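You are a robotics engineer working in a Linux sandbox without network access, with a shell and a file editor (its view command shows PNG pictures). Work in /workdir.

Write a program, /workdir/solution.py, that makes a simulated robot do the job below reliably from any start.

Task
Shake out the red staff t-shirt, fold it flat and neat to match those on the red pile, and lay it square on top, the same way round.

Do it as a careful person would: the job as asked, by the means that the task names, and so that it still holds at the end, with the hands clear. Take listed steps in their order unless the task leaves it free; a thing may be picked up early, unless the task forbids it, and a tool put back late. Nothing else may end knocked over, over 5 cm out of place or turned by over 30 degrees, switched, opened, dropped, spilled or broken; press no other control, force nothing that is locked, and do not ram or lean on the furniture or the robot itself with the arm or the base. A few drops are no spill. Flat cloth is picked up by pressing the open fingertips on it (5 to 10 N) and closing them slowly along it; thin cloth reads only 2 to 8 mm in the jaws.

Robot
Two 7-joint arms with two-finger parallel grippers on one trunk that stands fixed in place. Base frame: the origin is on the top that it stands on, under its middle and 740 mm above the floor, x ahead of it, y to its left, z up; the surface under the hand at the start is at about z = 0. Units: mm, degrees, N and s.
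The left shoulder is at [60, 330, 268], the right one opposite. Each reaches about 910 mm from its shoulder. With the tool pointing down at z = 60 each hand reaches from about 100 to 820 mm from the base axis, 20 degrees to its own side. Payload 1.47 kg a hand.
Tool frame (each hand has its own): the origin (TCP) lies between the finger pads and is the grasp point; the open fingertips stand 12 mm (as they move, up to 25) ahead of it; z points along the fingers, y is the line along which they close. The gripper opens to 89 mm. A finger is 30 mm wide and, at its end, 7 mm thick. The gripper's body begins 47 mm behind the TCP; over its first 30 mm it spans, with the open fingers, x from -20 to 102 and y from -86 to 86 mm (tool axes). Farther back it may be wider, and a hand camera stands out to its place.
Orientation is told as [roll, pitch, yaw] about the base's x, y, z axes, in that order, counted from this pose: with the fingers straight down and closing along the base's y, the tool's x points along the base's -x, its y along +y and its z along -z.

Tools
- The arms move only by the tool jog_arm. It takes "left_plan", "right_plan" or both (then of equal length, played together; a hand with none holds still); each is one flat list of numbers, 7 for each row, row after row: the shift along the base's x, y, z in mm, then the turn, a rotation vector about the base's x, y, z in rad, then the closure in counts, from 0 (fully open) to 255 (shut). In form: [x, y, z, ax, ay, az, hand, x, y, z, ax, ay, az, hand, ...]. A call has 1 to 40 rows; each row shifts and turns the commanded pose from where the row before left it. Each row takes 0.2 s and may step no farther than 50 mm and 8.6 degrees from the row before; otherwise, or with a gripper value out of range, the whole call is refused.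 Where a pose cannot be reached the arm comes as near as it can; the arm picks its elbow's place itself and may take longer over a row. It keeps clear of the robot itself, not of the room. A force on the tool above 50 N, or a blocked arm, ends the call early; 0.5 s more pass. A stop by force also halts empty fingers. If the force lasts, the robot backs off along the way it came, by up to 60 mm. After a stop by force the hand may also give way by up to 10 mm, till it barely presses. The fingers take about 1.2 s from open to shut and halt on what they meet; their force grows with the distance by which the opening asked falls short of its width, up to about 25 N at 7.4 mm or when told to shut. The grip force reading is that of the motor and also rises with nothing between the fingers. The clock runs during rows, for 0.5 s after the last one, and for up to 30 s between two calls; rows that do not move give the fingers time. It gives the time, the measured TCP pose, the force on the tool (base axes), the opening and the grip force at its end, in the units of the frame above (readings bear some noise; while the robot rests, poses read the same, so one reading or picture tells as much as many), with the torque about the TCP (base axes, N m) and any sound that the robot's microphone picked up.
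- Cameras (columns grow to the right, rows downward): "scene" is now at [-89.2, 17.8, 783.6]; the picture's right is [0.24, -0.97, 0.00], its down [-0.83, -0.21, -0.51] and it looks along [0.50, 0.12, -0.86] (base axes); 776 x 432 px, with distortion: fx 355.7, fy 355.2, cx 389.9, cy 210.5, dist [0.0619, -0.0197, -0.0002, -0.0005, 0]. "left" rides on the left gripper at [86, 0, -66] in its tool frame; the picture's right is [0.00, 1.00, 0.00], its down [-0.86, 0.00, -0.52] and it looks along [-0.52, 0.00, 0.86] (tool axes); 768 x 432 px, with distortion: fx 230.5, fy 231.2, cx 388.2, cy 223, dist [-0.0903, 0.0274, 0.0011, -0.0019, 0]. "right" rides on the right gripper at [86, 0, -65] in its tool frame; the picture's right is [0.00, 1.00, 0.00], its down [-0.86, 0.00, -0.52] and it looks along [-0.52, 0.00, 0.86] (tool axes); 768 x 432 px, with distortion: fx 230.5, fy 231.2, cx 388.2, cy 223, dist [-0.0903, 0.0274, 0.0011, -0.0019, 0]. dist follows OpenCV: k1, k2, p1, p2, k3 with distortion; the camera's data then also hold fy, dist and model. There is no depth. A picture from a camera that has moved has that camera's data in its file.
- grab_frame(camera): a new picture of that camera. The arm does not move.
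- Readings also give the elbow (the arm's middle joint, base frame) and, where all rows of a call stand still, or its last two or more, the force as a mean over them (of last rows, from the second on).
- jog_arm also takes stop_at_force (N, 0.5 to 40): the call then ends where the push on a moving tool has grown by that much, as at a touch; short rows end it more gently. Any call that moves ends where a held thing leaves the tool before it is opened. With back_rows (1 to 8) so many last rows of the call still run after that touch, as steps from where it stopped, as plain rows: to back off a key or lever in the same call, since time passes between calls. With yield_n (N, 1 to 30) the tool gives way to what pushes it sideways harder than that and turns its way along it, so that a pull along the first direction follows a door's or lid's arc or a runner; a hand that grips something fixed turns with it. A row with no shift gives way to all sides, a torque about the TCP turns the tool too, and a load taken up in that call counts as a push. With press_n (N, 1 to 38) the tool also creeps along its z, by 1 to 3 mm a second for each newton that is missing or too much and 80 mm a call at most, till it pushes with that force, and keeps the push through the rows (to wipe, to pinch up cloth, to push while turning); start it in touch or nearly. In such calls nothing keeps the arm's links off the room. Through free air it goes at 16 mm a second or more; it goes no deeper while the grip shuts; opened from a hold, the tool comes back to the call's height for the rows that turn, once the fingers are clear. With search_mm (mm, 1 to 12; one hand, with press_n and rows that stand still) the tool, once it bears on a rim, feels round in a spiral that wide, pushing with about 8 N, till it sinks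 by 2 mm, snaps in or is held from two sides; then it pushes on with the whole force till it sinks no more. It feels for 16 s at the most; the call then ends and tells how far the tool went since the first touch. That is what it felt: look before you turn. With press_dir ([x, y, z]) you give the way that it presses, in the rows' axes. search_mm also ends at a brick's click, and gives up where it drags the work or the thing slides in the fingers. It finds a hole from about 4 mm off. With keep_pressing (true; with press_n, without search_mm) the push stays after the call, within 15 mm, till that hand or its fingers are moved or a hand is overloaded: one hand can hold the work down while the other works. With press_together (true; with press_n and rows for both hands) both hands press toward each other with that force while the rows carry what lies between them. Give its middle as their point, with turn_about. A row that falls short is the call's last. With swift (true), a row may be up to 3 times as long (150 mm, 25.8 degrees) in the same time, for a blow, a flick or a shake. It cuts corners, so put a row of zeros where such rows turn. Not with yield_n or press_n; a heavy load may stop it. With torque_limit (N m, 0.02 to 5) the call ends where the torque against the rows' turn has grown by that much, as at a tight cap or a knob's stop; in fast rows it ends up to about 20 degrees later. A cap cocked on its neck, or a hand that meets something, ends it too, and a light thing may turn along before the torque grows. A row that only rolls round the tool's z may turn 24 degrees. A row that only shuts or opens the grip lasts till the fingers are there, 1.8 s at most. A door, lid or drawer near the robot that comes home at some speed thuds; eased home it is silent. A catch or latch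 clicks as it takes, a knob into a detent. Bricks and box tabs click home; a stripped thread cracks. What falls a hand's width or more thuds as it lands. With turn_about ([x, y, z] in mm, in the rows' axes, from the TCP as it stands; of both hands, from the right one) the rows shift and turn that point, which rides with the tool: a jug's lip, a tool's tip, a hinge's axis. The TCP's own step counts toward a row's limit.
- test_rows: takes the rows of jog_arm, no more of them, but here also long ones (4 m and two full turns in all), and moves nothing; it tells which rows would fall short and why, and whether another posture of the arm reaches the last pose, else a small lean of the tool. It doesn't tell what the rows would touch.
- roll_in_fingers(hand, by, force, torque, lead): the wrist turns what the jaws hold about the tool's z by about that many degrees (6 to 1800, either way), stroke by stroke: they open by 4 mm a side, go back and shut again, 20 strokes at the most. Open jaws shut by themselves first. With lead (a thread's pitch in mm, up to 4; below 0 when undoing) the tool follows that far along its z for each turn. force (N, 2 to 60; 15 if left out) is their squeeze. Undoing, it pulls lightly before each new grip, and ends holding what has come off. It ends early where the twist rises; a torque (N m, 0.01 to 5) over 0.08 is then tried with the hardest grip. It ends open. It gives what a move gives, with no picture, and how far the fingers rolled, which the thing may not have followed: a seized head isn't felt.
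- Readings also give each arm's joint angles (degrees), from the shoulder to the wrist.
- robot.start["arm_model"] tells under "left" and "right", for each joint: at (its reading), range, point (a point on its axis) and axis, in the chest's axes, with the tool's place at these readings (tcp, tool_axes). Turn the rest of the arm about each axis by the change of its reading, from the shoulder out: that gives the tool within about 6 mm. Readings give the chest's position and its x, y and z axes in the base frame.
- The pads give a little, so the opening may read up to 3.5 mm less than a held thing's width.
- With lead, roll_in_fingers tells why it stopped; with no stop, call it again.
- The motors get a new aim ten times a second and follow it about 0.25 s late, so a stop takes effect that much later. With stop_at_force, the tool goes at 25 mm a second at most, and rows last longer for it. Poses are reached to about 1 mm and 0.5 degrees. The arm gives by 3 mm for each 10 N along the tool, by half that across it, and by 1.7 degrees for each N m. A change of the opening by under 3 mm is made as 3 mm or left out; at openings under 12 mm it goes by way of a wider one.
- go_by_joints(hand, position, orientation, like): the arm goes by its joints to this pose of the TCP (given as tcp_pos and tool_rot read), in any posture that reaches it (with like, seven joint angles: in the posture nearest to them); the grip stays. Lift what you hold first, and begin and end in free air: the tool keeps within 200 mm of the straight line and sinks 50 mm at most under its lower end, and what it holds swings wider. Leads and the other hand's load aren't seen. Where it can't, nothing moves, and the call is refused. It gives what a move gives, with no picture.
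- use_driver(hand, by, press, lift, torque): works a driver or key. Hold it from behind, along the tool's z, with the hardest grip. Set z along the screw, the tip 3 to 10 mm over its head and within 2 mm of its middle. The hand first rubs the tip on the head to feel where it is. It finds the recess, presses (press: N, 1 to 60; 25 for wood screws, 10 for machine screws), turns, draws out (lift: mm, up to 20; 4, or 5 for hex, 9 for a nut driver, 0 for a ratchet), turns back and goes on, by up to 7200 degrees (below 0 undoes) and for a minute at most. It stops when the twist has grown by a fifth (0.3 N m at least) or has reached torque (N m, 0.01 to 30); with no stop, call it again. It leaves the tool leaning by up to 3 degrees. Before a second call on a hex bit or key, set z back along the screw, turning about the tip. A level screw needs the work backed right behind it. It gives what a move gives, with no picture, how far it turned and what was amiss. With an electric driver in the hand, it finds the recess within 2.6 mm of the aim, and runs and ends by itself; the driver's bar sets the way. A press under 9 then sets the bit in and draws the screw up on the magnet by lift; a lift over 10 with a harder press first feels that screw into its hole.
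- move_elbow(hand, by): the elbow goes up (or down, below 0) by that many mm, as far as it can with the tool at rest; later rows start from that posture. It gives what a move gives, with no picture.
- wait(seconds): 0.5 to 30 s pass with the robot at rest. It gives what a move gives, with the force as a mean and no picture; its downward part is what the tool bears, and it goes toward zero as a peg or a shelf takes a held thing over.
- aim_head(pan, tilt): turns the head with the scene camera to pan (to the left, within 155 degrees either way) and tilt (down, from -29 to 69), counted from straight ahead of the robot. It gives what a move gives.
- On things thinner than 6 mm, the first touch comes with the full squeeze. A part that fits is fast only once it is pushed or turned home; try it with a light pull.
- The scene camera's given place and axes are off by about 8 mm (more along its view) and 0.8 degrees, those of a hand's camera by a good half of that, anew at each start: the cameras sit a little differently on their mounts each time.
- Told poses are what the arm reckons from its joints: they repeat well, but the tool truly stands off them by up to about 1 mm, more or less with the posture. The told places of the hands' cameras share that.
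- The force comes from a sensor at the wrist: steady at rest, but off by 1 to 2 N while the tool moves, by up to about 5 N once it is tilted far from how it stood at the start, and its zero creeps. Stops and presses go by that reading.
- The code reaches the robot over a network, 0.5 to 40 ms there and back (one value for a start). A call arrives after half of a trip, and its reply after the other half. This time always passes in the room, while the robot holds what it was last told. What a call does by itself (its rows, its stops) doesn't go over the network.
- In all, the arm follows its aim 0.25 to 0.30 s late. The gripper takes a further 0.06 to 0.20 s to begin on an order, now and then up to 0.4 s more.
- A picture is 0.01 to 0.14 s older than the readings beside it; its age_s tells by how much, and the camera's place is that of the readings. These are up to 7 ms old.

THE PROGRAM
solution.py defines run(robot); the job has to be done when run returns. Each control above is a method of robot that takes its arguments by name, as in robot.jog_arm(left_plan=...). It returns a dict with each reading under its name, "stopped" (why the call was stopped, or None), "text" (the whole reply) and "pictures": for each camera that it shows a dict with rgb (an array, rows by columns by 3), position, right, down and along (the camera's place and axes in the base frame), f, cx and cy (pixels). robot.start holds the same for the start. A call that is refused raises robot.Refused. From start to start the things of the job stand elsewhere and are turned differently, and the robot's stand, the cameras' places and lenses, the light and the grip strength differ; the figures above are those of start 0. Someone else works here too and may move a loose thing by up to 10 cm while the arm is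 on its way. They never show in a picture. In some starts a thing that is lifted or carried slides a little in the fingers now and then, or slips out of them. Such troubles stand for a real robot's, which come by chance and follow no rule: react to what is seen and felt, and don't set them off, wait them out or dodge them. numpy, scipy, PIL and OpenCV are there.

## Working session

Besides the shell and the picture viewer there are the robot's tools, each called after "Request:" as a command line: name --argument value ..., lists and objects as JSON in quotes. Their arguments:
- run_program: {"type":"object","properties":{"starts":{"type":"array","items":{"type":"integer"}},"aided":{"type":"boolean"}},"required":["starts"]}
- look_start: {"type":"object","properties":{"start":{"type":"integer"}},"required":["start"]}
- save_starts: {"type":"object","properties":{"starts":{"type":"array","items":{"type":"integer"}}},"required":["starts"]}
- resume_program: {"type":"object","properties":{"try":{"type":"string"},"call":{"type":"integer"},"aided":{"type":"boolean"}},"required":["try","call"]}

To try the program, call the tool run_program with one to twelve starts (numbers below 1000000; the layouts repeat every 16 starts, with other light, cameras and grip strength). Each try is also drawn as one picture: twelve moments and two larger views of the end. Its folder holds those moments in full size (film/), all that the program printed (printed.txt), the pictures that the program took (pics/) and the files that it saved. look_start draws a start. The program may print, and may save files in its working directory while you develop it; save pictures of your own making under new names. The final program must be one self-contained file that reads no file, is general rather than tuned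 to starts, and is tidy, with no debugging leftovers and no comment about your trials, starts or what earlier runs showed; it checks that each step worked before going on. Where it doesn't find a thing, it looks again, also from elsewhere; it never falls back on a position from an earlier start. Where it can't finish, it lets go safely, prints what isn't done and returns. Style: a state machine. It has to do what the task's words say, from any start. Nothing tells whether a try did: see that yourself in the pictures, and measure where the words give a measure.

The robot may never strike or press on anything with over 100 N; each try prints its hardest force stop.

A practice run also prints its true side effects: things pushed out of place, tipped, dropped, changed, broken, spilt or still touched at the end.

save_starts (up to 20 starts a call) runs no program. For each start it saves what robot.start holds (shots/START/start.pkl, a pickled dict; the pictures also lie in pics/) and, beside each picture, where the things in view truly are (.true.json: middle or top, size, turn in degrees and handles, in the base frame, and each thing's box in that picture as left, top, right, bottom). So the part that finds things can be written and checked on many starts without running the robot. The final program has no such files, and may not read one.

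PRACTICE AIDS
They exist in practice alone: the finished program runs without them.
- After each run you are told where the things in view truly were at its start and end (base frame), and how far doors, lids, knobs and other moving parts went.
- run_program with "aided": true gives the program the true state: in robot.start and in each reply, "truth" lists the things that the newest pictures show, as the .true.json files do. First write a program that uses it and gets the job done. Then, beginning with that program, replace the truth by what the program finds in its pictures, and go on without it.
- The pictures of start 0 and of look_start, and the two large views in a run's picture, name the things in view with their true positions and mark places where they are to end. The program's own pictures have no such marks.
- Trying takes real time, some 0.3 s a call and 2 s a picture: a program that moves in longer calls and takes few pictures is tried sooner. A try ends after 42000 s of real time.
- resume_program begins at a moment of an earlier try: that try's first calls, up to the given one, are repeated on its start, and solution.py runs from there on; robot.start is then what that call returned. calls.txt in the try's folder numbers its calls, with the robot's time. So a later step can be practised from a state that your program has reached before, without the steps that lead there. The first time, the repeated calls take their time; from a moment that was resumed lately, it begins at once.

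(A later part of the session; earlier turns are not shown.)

```bash
cd /workdir && grep -n "HANG_YAWS" dev_v7/job.py dev_v8/job.py | head; diff dev_v8/job.py dev/job.py; cat dev/t18.py; for r in 040 042; do python dev/t18.py v $r | grep -v take_up | cut -c1-260; done
```

```text
dev_v7/job.py:10:HANG_YAWS = (-80, -110, -55, -80)      # turns of the right hand that may bring the lowest corner to lie flat
dev_v7/job.py:215:        if self.lays == len(HANG_YAWS):
dev_v7/job.py:217:        turn, top = HANG_YAWS[self.lays], vec(290, 40, 800)
dev_v7/job.py:231:        arms, heading, turn = self.arms, -48, HANG_YAWS[self.lays - 1]
dev_v7/job.py:238:        choosy = self.lays < len(HANG_YAWS) - 1
dev_v7/job.py:271:        if depth < 280 and self.corner_tries == 0 and self.lays < len(HANG_YAWS) - 1:
dev_v7/job.py:493:        if self.arms.holds("right") and self.corner_tries == 0 and self.lays < len(HANG_YAWS):
dev_v8/job.py:11:HANG_YAWS = (-80, -110, -55, -80)   # turns of the right hand that may bring the lowest corner to lie flat
dev_v8/job.py:227:        if self.lays == len(HANG_YAWS):
dev_v8/job.py:229:        turn, top = HANG_YAWS[self.lays], vec(290, 40, 800)
10,13c10,15
< BEFORE_PINCH = 27.0                 # height of the TCP over flat cloth at which open fingertips are about to touch
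< HANG_YAWS = (-80, -110, -55, -80)   # turns of the right hand that may bring the lowest corner to lie flat
< FLAT_CORNER = 104                   # angle that a corner fills at the least if it is not folded over
< CORNER_THICKNESS = 5.8              # opening of the jaws with one corner in them, at the most
---
> HANG_YAWS = (-80, -115, -145, -55, -80, -115, -145, -80)     # turns that may bring the lowest corner to lie flat
> BEFORE_PINCH = 27.0     # height of the TCP over flat cloth at which open fingertips are about to touch it
> FLAT_CORNER = 104       # angle that a corner fills at the least if it is not folded over
> BLUNT_CORNER = 135      # angle beyond which the hem bulges out past the corner
> CORNER_THICKNESS = 5.8  # opening of the jaws with one corner in them, at the most
> CORNER_DEPTH = 370      # how far the hem's free corner hangs under the held one, even where it curls out of sight
194c196
<         self.pinch_flat({"right": spot}, {"right": 0}, VAR.get("takegrip", 130))
---
>         self.pinch_flat({"right": spot}, {"right": 0}, 150)
229c231
<         turn, top = HANG_YAWS[self.lays], vec(290, 40, 800)
---
>         turn, halfway, top = HANG_YAWS[self.lays], vec(300, 40, 500), vec(290, 40, 800)
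231,234c233,238
<         arms.carry({"right": [Pose(vec(*arms.pos("right")[:2], 400)), Pose(vec(300, 40, 500), tool(turn)),
<                               Pose(top, tool(turn, 70, 45)), Pose()],
<                     "left": [Pose(vec(330, 350, 300), tool(90), 80), Pose(vec(400, 380, 250), tool(140)),
<                              Pose(vec(420, 380, 150), tool(180, 50, -100)), Pose()]}, rows=[1, 1, 1, 3])
---
>         arms.carry({"right": [Pose(vec(*arms.pos("right")[:2], 400)), Pose(halfway, tool(turn))],
>                     "left": [Pose(vec(330, 350, 300), tool(90), 80), Pose(vec(400, 380, 250), tool(140))]})
>         if self.lays > 1:
>             arms.swing_elbow_up("right", halfway, turn)
>         arms.carry({"right": [Pose(top, tool(turn, 70, 45)), Pose()],
>                     "left": [Pose(vec(420, 380, 150), tool(180, 50, -100)), Pose()]}, rows=3)
251c255
<         choosy = self.lays < len(HANG_YAWS) - 1
---
>         choosy = self.lays < len(HANG_YAWS) / 2
253a258
>         tip.point += np.clip(tip.angle - BLUNT_CORNER, 0, 30) * level(tip.inward + 70)
284c289
<         if depth < 280 and self.corner_tries == 0 and self.lays < len(HANG_YAWS) - 1:
---
>         if depth < 275 and self.corner_tries == 0 and self.lays < len(HANG_YAWS) / 2:
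288,289c293,294
<         aside = np.clip(left[1] - found[0][1], 120, 300)
<         path = [curtain(x, aside, depth + z) for x, z in ((240, 90), (195, 30), (260, -10), (520, -185))]
---
>         aside, depth = np.clip(left[1] - found[0][1], 120, 300), max(depth, CORNER_DEPTH)
>         path = [curtain(x, aside, depth + z) for x, z in ((240, 95), (195, 40), (260, -10), (520, -185))]
383,387c388,391
<         edge = self.cloth_on_line(self.arms.look("left"), pile.at(waist, 330, table + 4), pile.azimuth - 90, 110)
<         near, far = min(across + 198, 330 + edge[1] - 28), max(across - 196, 330 + edge[1] - 428, 30 - pile.width / 2)
<         note("edge", round(330 + edge[1] - across))
<         if 330 + edge[1] - across < VAR.get("edge", 198) and self.setbacks < MOST_SETBACKS / 2:
<             raise Setback("the spread shirt lacks some of its width")
---
>         beside = pile.at(waist, 330, table + 4)
>         edge = 330 + self.cloth_on_line(self.arms.look("left"), beside, pile.azimuth - 90, 110)[1]
>         near, far = min(across + 198, edge - 28), max(across - 196, edge - 428, 30 - pile.width / 2)
>         note("edge", round(edge - across))
468c472
<         flaws = (("overhangs the pile by", max(np.abs(pile.place_of(stack.centre)) + growth / 2), 22),
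---
>         flaws = (("overhangs the pile by", max(np.abs(pile.place_of(stack.centre)) + growth / 2), 27),
470c474
<                  ("has a corner that sticks out by", jutting(cams[1], pile, 18), 14))
---
>                  ("has a corner that sticks out by", min(jutting(cam, pile, 18) for cam in cams), 15))
"""per pass: which true corner each tip was, and how far off"""
import sys; sys.path[:0]=['/workdir/tools','/workdir/dev']
from sheet import *
rows=[]
for run in sys.argv[2:]:
  for d in dirs(run,'all'):
    L=open(d+'/log.txt').read().splitlines(); o=d[5:].replace('_start','/'); st=None; own=None; kind='grab'
    for l in L:
        if l.startswith('=='):
            st=l.split()[1]
            if st in('take_shoulder','take_up','grab'): o+='\n   '+st[:7]+':'; kind=st
        m=re.search(r'own (.*) neck (.*) top',l)
        if m: own=np.array(eval(m.group(1)),float); neck=np.array(eval(m.group(2)),float)
        if l.startswith('hang'): o+=f' | h{l.split()[-1]}'+(str((800-own[:,2]).astype(int).tolist()).replace(' ','') if o.endswith(':') or sys.argv[1]=='w' else '')
        if l.startswith('tip (') and own is not None:
            v=[float(v) for v in re.findall(r'-?\d+\.?\d*',l)]
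            if len(v)<5: continue
            x,y,z,inw,ang=v; D=own-vec(x,y,5); k=np.linalg.norm(D,axis=1).argmin(); sd=1 if st=='first_corner' else -1
            s=D[k]@level(inw+90*sd); o+=f' {"L" if sd>0 else "R"}{k}:a{ang:.0f},s{s:.0f},i{D[k]@level(inw):.0f}'
            if sd>0 and k==1: rows.append((ang,s,D[k]@level(inw),kind=='grab'))
        if l.startswith('first width'): o+=' w'+l.split()[-1]
        if l.startswith('curtain'): o+=' c'+l.split()[1]+'/'+l.split()[-1].strip(')')
        if l.startswith('open'): o+=' OPEN '+l[5:]
        if l.startswith(('spread logo','edge')): o+=' '+l.replace('spread ','')
        if l.startswith('setback') and 'forced' not in l and 'smooth' not in l: o+=' !'+l[8:30]
    if sys.argv[1] in 'vw': print(o)
R=np.array(rows)
for g in (1,0):
  for a,b in ((0,95),(95,104),(104,115),(115,125),(125,135),(135,145),(145,155),(155,165),(165,200)):
    r=R[(R[:,0]>=a)&(R[:,0]<b)&(R[:,3]==g)]
    if len(r): print(g,a,b,len(r),'s',np.sort(r[:,1]).round().astype(int),'i',np.median(r[:,2]).round())
040/220
   grab: | h524[498,548,363,257] L1:a125,s7,i5 w4.8 c534/393 R0:a110,s4,i-3 OPEN 446 1.0 True logo 37 146 edge 230
   take_sh: | h701[625,702,443,261] L1:a118,s1,i9 w4.4 c651/354 R0:a110,s4,i1 OPEN 456 1.0 True logo 53 126 edge 220
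   take_sh: | h737[662,730,446,282] L1:a117,s-26,i51 w3.2 c627/262 | h740 L1:a181,s-84,i46 w4.4 c650/298 R0:a107,s-131,i197 OPEN 386 0.93 False logo None
040/224
   grab: | h527[486,548,388,246] L1:a90,s-6,i1 | h530 L1:a87,s-5,i-0 | h554 L1:a89,s-0,i4 w6.8 | h545 L1:a115,s1,i4 w4.0 c535/372 R0:a109,s2,i-7 OPEN 446 1.0 True logo 54 135 edge 232
   take_sh: | h692[627,699,443,255] L1:a114,s-1,i3 w5.2 c622/326 R0:a116,s-4,i3 OPEN 416 1.0 True logo 53 129 edge 223
   take_sh: | h731[657,731,459,266] !the shirt slipped out 
   grab: | h737[719,608,209,466] L0:a139,s-18,i24 w4.9 c667/231 | h740 L0:a145,s-24,i35 w3.6 c690/229 | h740 L0:a111,s-42,i81 w3.2 c670/246 R1:a110,s-66,i50 OPEN 376 1.0 False logo None
040/225
   grab: | h542[495,554,388,249] L1:a78,s-6,i14 | h542 L1:a81,s-5,i13 | h572 L1:a96,s-8,i7 w4.0 c562/366 R0:a116,s3,i-3 OPEN 426 1.0 True logo 62 136 edge 208
   take_sh: | h701[629,699,446,253] L1:a98,s6,i9 | h722 L1:a95,s3,i10 | h710 L1:a105,s-5,i10 w3.3 c680/294 R0:a149,s7,i58 OPEN 386 1.0 True !the shirt lies on its 
   take_sh: | h539[501,433,184,422] L0:a93,s43,i55 | h542 L3:a117,s-19,i30 w5.3 c432/156 | h533 L0:a106,s29,i34 w3.6 c503/178 !no corner hangs down b | h536 L0:a100,s-6,i52 w4.0 c506/301 R3:a114,s1,i57 OPEN 506 0.92 False c486/407 R1:a170,s-110,i66 OPEN 406 0.
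040/226
   grab: | h524[486,549,382,243] L1:a90,s1,i12 | h524 L1:a86,s3,i-1 | h551 L1:a101,s6,i-2 w3.6 c521/389 R0:a106,s3,i-6 OPEN 406 1.0 True logo 44 143 edge 203
   take_sh: | h689[613,703,458,231] L1:a104,s7,i-1 w3.6 c619/366 R0:a110,s0,i-1 OPEN 446 1.0 True logo 66 119 edge 234
   take_sh: | h725[663,719,418,284] L1:a124,s20,i27 w4.0 c695/310 R0:a151,s5,i23 OPEN 356 1.0 True logo [56. 76.]
040/227
   grab: | h527[488,551,387,247] L1:a103,s5,i3 | h527 L1:a110,s-2,i2 w4.8 c537/367 R0:a105,s2,i-8 OPEN 436 1.0 True logo 45 143 edge 229
   take_sh: | h698[622,709,454,242] L1:a100,s4,i1 | h716 L1:a98,s1,i8 | h695 L1:a101,s-2,i9 !a hand did not get whe | h740 L1:a95,s-1,i30 w4.4 c650/296 R0:a123,s-11,i7 OPEN 396 1.0 True logo 74 69 edge 263
   take_sh: !the shoulder could not
   grab: | h473[367,23,79,466] L3:a112,s-26,i18 w4.8 c403/86 | h491 L3:a92,s-16,i23 | h659 L0:a137,s-7,i18 w6.1 | h689 L0:a164,s30,i21 w3.6 c599/341 R3:a135,s20,i76 OPEN 456 0.9 False c436/423 R1:a108,s-58,i48 OPEN 356 0.97 False logo None
040/228
   grab: | h524[492,548,389,250] L1:a86,s-3,i8 | h527 L1:a88,s-2,i6 | h551 L1:a82,s-3,i6 w4.3 c541/371 R0:a106,s1,i-1 OPEN 416 1.0 True logo 48 124 edge 210
   take_sh: | h701[633,706,435,255] L1:a120,s2,i-1 w6.0 | h710 L1:a109,s4,i-5 w4.1 c640/362 R0:a102,s1,i0 OPEN 456 1.0 True logo 37 130 edge 226
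   take_sh: | h707[662,704,414,280] L1:a122,s-3,i-2 w4.3 c697/264 | h740 L1:a182,s56,i15 w2.9 c690/252 | h740 L1:a124,s-20,i32 w4.1 c690/283 R0:a121,s-2,i9 OPEN 386 1.0 True logo [64. 66.]
040/234
   grab: | h536[490,551,373,250] L1:a148,s-2,i1 w4.0 c546/399 R0:a103,s0,i0 OPEN 456 1.0 True logo 51 141 edge 217
   take_sh: | h707[623,704,439,257] L1:a108,s-4,i-4 w4.4 c617/383 R0:a108,s2,i-0 OPEN 466 1.0 True logo 42 137 edge 212
   take_sh: | h737[675,726,430,283] L1:a102,s14,i18 | h740 L1:a114,s-7,i26 w3.6 c690/375 R0:a121,s-32,i19 OPEN 446 0.99 True logo [35. 87.]
040/241
   grab: | h542[496,554,385,251] L1:a95,s-4,i4 | h542 L1:a141,s-3,i-3 w4.8 c552/372 R0:a106,s4,i-2 OPEN 436 1.0 True logo 40 119 edge 224
   take_sh: | h701[615,709,468,233] L1:a103,s5,i-4 | h716 L1:a103,s9,i-8 | h704 L1:a101,s7,i-5 w4.0 c654/334 R0:a129,s-3,i27 OPEN 416 1.0 True logo 59 110 edge 218
   take_sh: | h740[659,733,456,267] L1:a104,s36,i32 | h740 L1:a106,s41,i33 w4.4 c710/284 R0:a143,s7,i34 OPEN 356 1.0 True logo None
040/242
   grab: | h539[488,548,376,256] L1:a160,s3,i5 w5.1 c509/355 R0:a98,s0,i3 OPEN 416 1.0 True logo 43 148 edge 219
   take_sh: | h698[610,694,445,237] L1:a96,s3,i0 | h710 L1:a105,s-5,i4 w3.6 c620/332 R0:a131,s-6,i17 OPEN 416 1.0 True logo 60 96 edge 235
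   take_sh: | h713[651,718,427,274] L1:a126,s-1,i6 w2.7 c663/372 R0:a109,s-18,i26 OPEN 446 1.0 True logo [ 77. 132.]
040/245
   grab: | h533[488,551,365,252] L1:a164,s25,i-1 w4.3 c523/326 R0:a103,s0,i0 OPEN 416 1.0 True logo 40 124 edge 241
   take_sh: | h692[608,689,437,239] L1:a101,s6,i-5 | h689 L1:a127,s12,i17 w4.1 c599/297 R0:a113,s-9,i27 OPEN 386 1.0 True logo 63 117 edge 228
   take_sh: | h701[658,705,415,271] L1:a113,s18,i8 w6.1 | h734 L1:a85,s-5,i22 | h740 L1:a113,s9,i22 w4.1 c670/331 R0:a115,s-12,i8 OPEN 416 1.0 True logo [ 54. 100.]
040/246
   grab: | h533[493,548,380,248] L1:a127,s2,i6 w3.3 c563/375 R0:a103,s4,i-2 OPEN 446 1.0 True logo 49 127 edge 237
   take_sh: | h695[631,693,430,261] L1:a109,s2,i3 w4.8 c665/362 R0:a105,s-3,i7 OPEN 466 1.0 True logo 57 126 edge 217
   take_sh: | h740[656,733,453,265] L1:a130,s56,i48 w4.8 c670/270 | h740 L1:a130,s-38,i110 w4.4 c670/299 R0:a105,s-105,i137 OPEN 396 0.98 False logo None
040/249
   grab: | h539[487,551,376,247] L1:a98,s-0,i13 | h545 L1:a97,s-10,i13 | h566 L1:a107,s-16,i9 w4.9 c556/322 R0:a112,s-3,i0 OPEN 416 1.0 True logo 60 118 edge 215
   take_sh: | h707[624,704,446,249] L1:a102,s3,i3 | h722 L1:a93,s2,i6 | h692 L1:a95,s-5,i10 w3.2 c622/302 R0:a128,s-6,i83 OPEN 366 1.0 True logo 72 67 edge 236
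   take_sh: | h716[655,710,423,269] L1:a113,s1,i4 w6.1 | h719 L1:a97,s11,i21 | h740 L1:a118,s32,i26 w4.1 c670/295 R0:a134,s0,i25 OPEN 356 1.0 False logo [48. 61.]
1 0 95 10 s [-6 -6 -5 -5 -3 -3 -2  0  1  3] i 6.0
1 95 104 6 s [-10  -8  -4   0   5   6] i 6.0
1 104 115 2 s [-16  -2] i 5.0
1 115 125 1 s [1] i 4.0
1 125 135 2 s [2 7] i 6.0
1 135 145 1 s [-3] i -3.0
1 145 155 1 s [-2] i 1.0
1 155 165 2 s [ 3 25] i 2.0
0 0 95 2 s [-5  2] i 14.0
0 95 104 15 s [-5 -2 -1  1  3  3  3  4  5  6  6  7  9 11 14] i 8.0
0 104 115 13 s [-7 -5 -5 -4 -1  1  2  4  7  9 18 36 41] i 4.0
0 115 125 7 s [-26 -20  -3   1   2  20  32] i 26.0
0 125 135 4 s [-38  -1  12  56] i 32.0
0 165 200 2 s [-84  56] i 31.0
042/250
   grab: | h536[482,547,369,252] L1:a123,s6,i5 w4.4 c526/400 R0:a112,s4,i-6 OPEN 436 1.0 logo 47 138 edge 231
042/252
   grab: | h542[493,553,372,250] L1:a147,s7,i4 w4.8 c552/347 R0:a107,s-4,i5 OPEN 446 1.0 logo 38 123 edge 232
042/254
   grab: | h524[482,538,371,253] L1:a111,s-4,i8 w3.8 c534/369 R0:a111,s-8,i3 OPEN 456 1.0 logo 53 111 edge 241
042/257
   grab: | h548[498,558,383,251] L1:a157,s26,i1 w4.7 c518/338 R0:a102,s-0,i1 OPEN 406 1.0 logo 40 149 edge 203
042/265
   grab: | h539[486,552,372,245] L1:a147,s25,i7 w3.6 c529/338 R0:a113,s-3,i2 OPEN 406 1.0 logo 53 134 edge 232
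042/266
   grab: | h536[491,553,387,246] L1:a113,s6,i3 w3.5 c546/372 R0:a100,s-3,i4 OPEN 446 1.0 logo 60 129 edge 232
042/268
   grab: | h542[495,559,380,254] L1:a119,s4,i6 w3.5 c572/362 R0:a102,s4,i-2 OPEN 456 1.0 logo 53 118 edge 236
042/270
   grab: | h524[488,541,371,250] L1:a116,s-1,i-3 w4.1 c534/369 R0:a113,s7,i-4 OPEN 456 1.0 logo 37 137 edge 222
042/273
   grab: | h542[498,552,384,249] L1:a90,s-11,i-0 | h548 L1:a99,s-8,i-3 | h572 L1:a92,s-13,i-5 w6.8 | h563 L1:a151,s28,i9 w5.6 c533/347 R0:a107,s-8,i6 OPEN 416 1.0 logo 32 114 edge 230
042/274
   grab: | h542[489,551,386,246] L1:a71,s-5,i13 | h542 L1:a170,s45,i8 w3.1 c552/309 R0:a165,s-7,i-3 OPEN 426 1.0 logo 21 78 edge 249
042/284
   grab: | h533[494,555,380,259] L1:a155,s23,i5 w3.6 c523/373 R0:a104,s-5,i4 OPEN 416 1.0 logo 49 139 edge 234
042/289
   grab: | h530[492,552,388,247] L1:a87,s1,i-2 | h536 L1:a113,s3,i2 w4.8 c526/387 R0:a108,s5,i-3 OPEN 446 1.0 logo 34 139 edge 223
1 0 95 4 s [-13 -11  -5   1] i -1.0
1 95 104 1 s [-8] i -3.0
1 104 115 3 s [-4  3  6] i 3.0
1 115 125 3 s [-1  4  6] i 5.0
1 145 155 3 s [ 7 25 28] i 7.0
1 155 165 2 s [23 26] i 3.0
1 165 200 1 s [45] i 8.0
```

```bash
cd /workdir && python dev/t17.py viz/a.png 043 first_corner 6 297 299 300 293 && cat dev/t17.py
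```

```text
(516, 1890, 3)
"""tip close-ups with the true corner (cyan), found tip (green), pinch spot (yellow)"""
import sys; sys.path[:0]=['/workdir/tools','/workdir/dev']
from sheet import *
out,run,state,cols=sys.argv[1:5]; hand='left' if state=='first_corner' else 'right'; ims=[]
for d in dirs(run,sys.argv[5] if len(sys.argv)>5 else 'all'):
    L=open(d+'/log.txt').read().splitlines(); 
    for st,c,f,l in pics(d):
        if st!=state or c!=hand: continue
        i=L.index(l.rstrip('\n')); t=L[i+1]
        if not t.startswith('tip (') : continue
        x,y,z,inw,ang=[float(v) for v in re.findall(r'-?\d+\.?\d*',t)]; p=vec(x,y,5)
        nxt=next((k for k in L[i+2:] if k.startswith(('open','== hang'))),'')
        az=132 if hand=='left' else 155
        v=View(load(f),p-40*level(az),-level(az),level(az-90),(90,110),0.7); im=np.clip((v.rgb-4)*1.6,0,255).astype(np.uint8)[:,:,::-1].copy()
        px=lambda q:(int((110+(q-v.origin)@v.aside)/0.7),int((90+(q-v.origin)@v.ahead)/0.7))
        cv2.circle(im,px(p),4,(0,255,0),1); hem=inw-55*SIDE[hand]; s=p+17*level(hem)+22*level(hem+90*SIDE[hand]); cv2.line(im,px(s-22*level(hem+90)),px(s+22*level(hem+90)),(0,255,255),1)
        m=re.search(r'own (.*) neck',l)
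        if m:
            for k,q in enumerate(eval(m.group(1))): cv2.drawMarker(im,px(np.array(q,float)),(255,255,0),0,9); cv2.putText(im,f'{k}:{q[2]}',px(np.array(q,float)),0,.4,(255,255,0),1)
        cv2.putText(im,f"{d.split('start')[1]} a{ang:.0f} {nxt[:9]}",(4,14),0,0.5,(0,255,255),1); ims.append(im)
sheet(ims,int(cols),out)
```

```bash
cd /workdir && python dev/t17.py viz/a.png 043 first_corner 6 297,299,300,293,305
```

```text
(1548, 1890, 3)
```

View /workdir/viz/a.png

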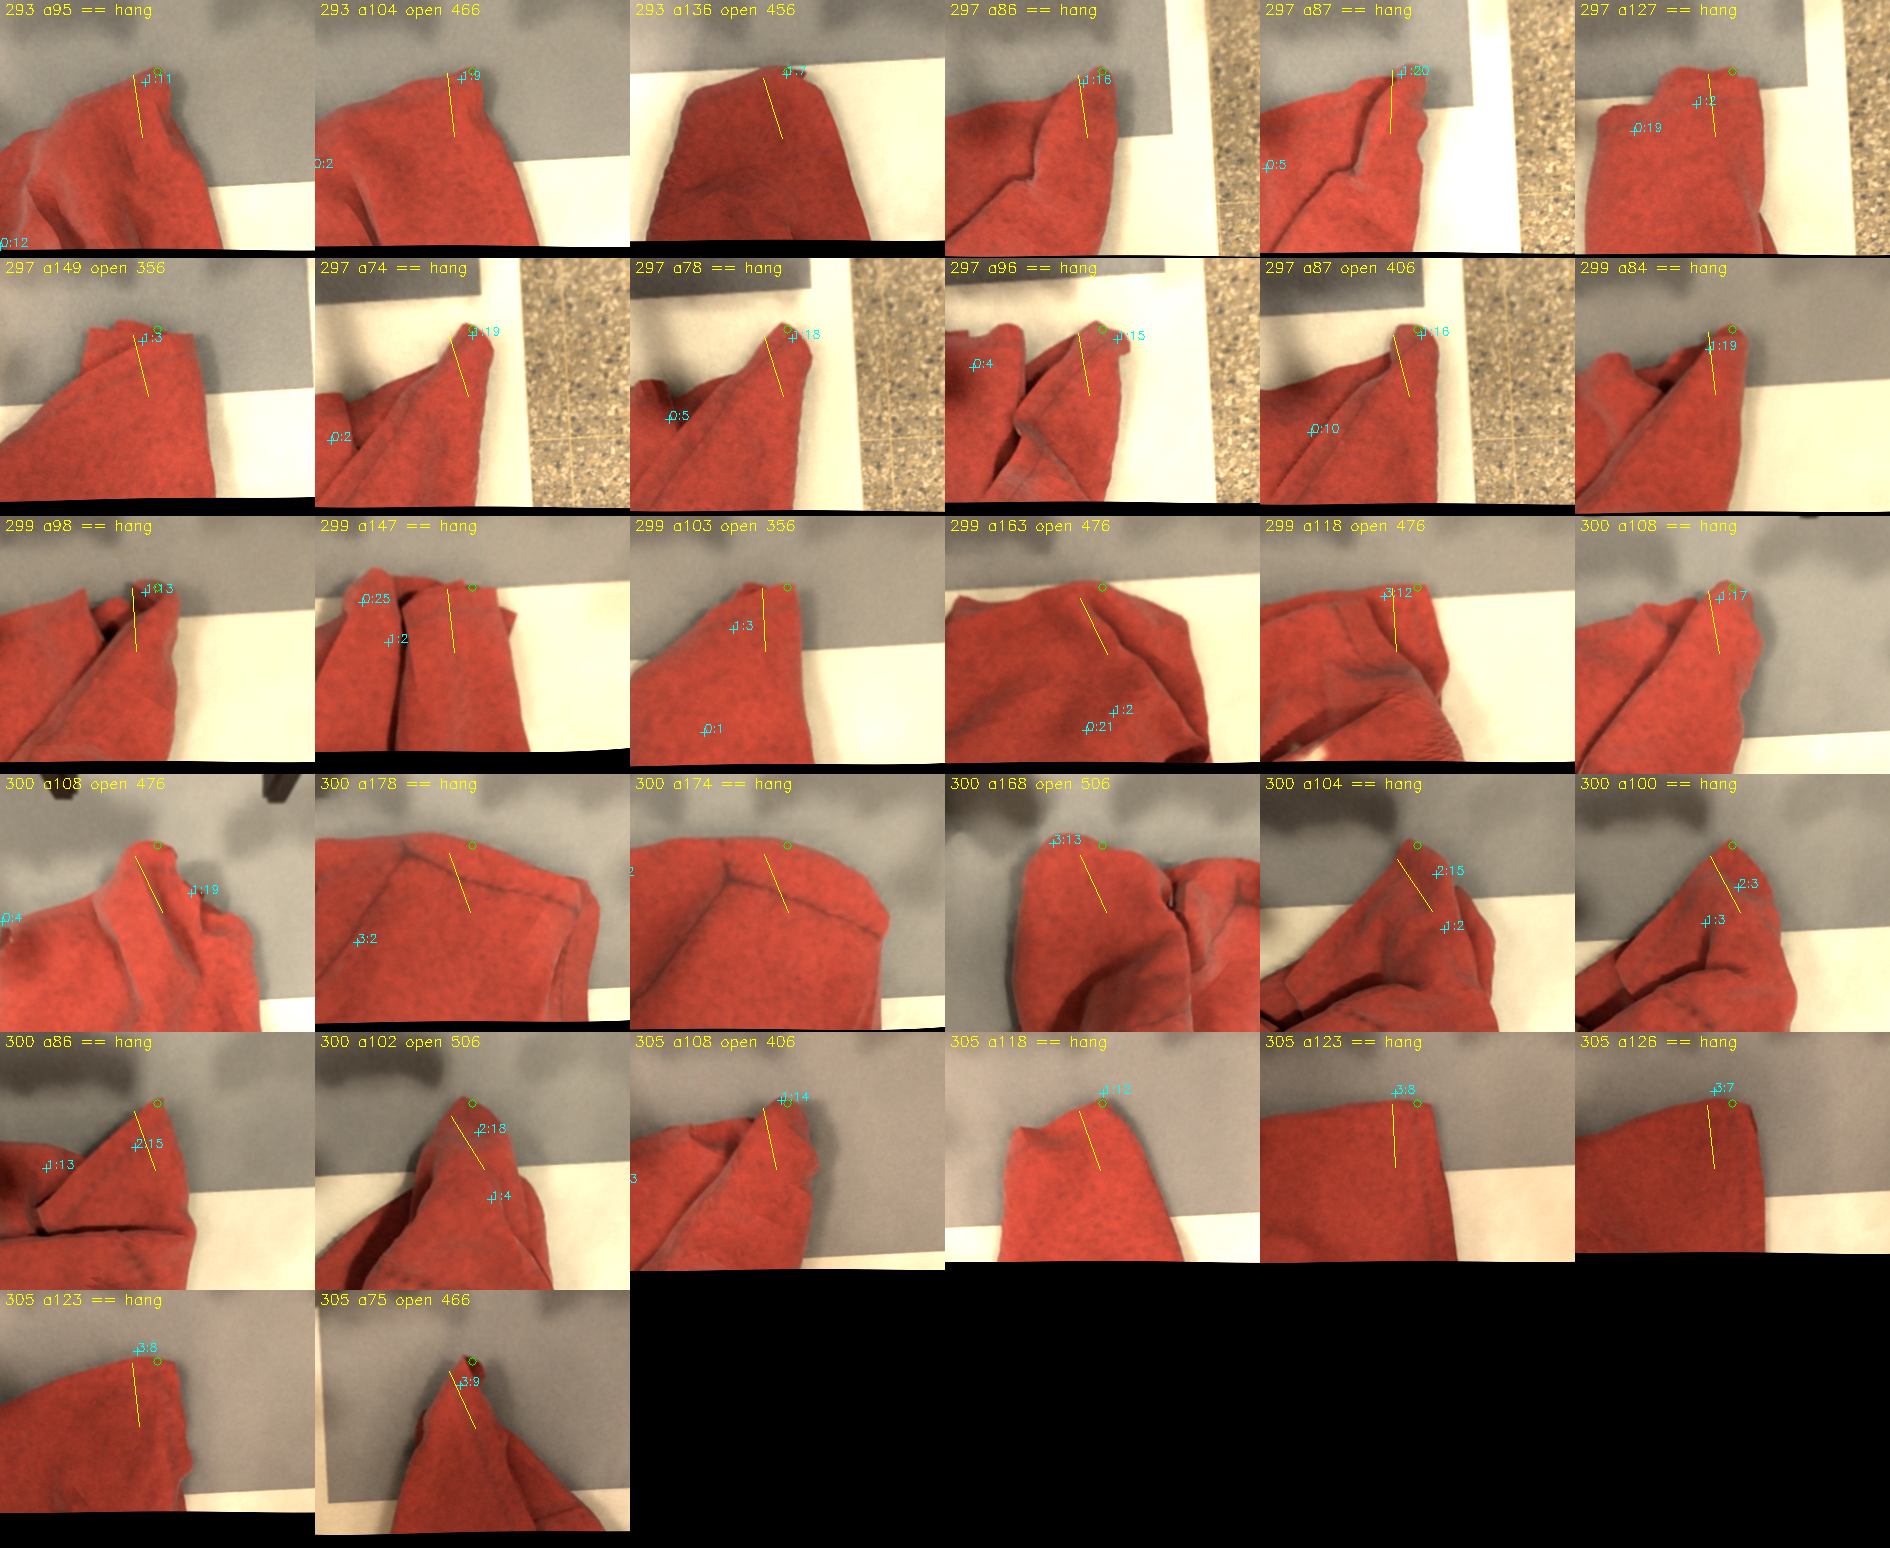

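```bash
cd /workdir; python tools/sheet.py viz/c.png 6 60 0.8 230,200,10 043 all inspect:right:0; python tools/sheet.py viz/d.png 6 60 0.8 230,200,10 043 all inspect:right:2; grep -H "^packet\|^setback\|^sheet logo\|^half" runs/043_start*/log.txt | sed 's/runs.043_start//; s/.log.txt//' | cut -c1-170
```

```text
(738, 1926, 3)
(738, 1926, 3)
290:half 216
290:sheet logo -64 98 ends -184 148 skew 5
290:packet [4. 4.] [ 1. 15.] [11, 7, 10] logo [28. -2.] collar [105.  16.] top [34]
290:setback forced from packet
290:half 216
290:sheet logo -59 100 ends -180 156 skew 0
290:packet [3. 1.] [11. 21.] [12, 0, 6] logo [20. -1.] collar [100.   2.] top [36]
291:half 219
291:sheet logo -69 97 ends -186 151 skew 10
291:packet [4. 3.] [ 3. 13.] [10, 8, 6] logo [26. -7.] collar [106.  13.] top [40]
291:setback forced from packet
291:half 222
291:sheet logo -72 95 ends -184 150 skew 3
291:packet [ 4. -0.] [-2. 23.] [12, 6, 12] logo [17.  5.] collar [97. 12.] top [42]
292:half 224
292:sheet logo -66 102 ends -182 146 skew 12
292:packet [-0.  3.] [4. 9.] [7, 2, 3] logo [15. -8.] collar [95.  1.] top [34]
292:setback forced from packet
292:half 218
292:sheet logo -68 95 ends -185 142 skew 2
292:packet [-6.  2.] [ 9. 15.] [11, 4, 4] logo [12. -5.] collar [90. -4.] top [42]
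293:half 216
293:sheet logo -64 98 ends -179 156 skew 6
293:packet [2. 6.] [ 7. 18.] [14, 7, 4] logo [17. -3.] collar [98. 12.] top [36]
293:setback forced from packet
293:half 216
293:sheet logo -60 101 ends -182 154 skew 9
293:packet [4. 3.] [ 4. 12.] [9, 5, 10] logo [23. -4.] collar [103.   2.] top [38]
294:half 217
294:sheet logo -59 100 ends -180 150 skew 26
294:packet [-0.  5.] [11.  1.] [6, 4, 6] logo [ 26. -19.] collar [106.   7.] top [34]
294:setback forced from packet
294:half 220
294:sheet logo -65 106 ends -184 150 skew 4
294:packet [2. 2.] [ 7. 15.] [10, 2, 6] logo [21. -3.] collar [101.  -2.] top [34]
295:half 216
295:sheet logo -67 101 ends -184 146 skew 11
295:packet [-2.  3.] [ 4. 14.] [10, 4, 6] logo [ 15. -11.] collar [96. -4.] top [36]
295:setback forced from packet
295:half 216
295:sheet logo -58 96 ends -179 148 skew 11
295:packet [-3.  2.] [ 1. 27.] [16, 2, 8] logo [16. -9.] collar [95. -2.] top [38]
296:half 214
296:sheet logo -66 97 ends -182 156 skew -5
296:packet [3. 3.] [ 8. 15.] [11, 6, 8] logo [17.  4.] collar [104.  -2.] top [36]
296:setback forced from packet
296:half 220
296:sheet logo -67 102 ends -180 150 skew 6
296:packet [ 3. -1.] [ 6. 17.] [9, 3, 4] logo [17. -6.] collar [96.  3.] top [38]
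297:half 196
297:sheet logo -43 118 ends -178 151 skew -3
297:setback forced from packet
297:half 223
297:sheet logo -67 102 ends -176 144 skew 6
297:packet [-5.  5.] [ 5. 14.] [12, 1, 6] logo [ 6. -8.] collar [87.  4.] top [38]
298:half 215
298:sheet logo -61 99 ends -182 158 skew -1
298:packet [7. 2.] [ 9. 13.] [11, 0, 8] logo [24.  2.] collar [105.   5.] top [34]
298:setback forced from packet
298:half 215
298:sheet logo -75 93 ends -182 138 skew 11
298:packet [ 2. -1.] [-1. 18.] [10, 3, 8] logo [ 13. -11.] collar [88.  7.] top [36]
299:half 195
299:sheet logo -39 105 ends -185 169 skew -8
299:packet [-4. -1.] [29. 45.] [23, 34, 16] logo [29. -7.] collar [101. -36.] top [40]
299:setback forced from packet
299:setback the shirt would not hang open
299:setback the shirt would not hang open
300:setback the shirt would not hang open
300:setback the shirt would not hang open
300:setback the shirt would not hang open
305:half 220
305:sheet logo -71 88 ends -185 132 skew 27
305:packet [2. 7.] [6. 3.] [8, 3, 6] logo [ 11. -16.] collar [91.  5.] top [38]
305:setback forced from packet
305:setback the shirt slipped out of the fingers
305:setback the shirt lies on its face
```

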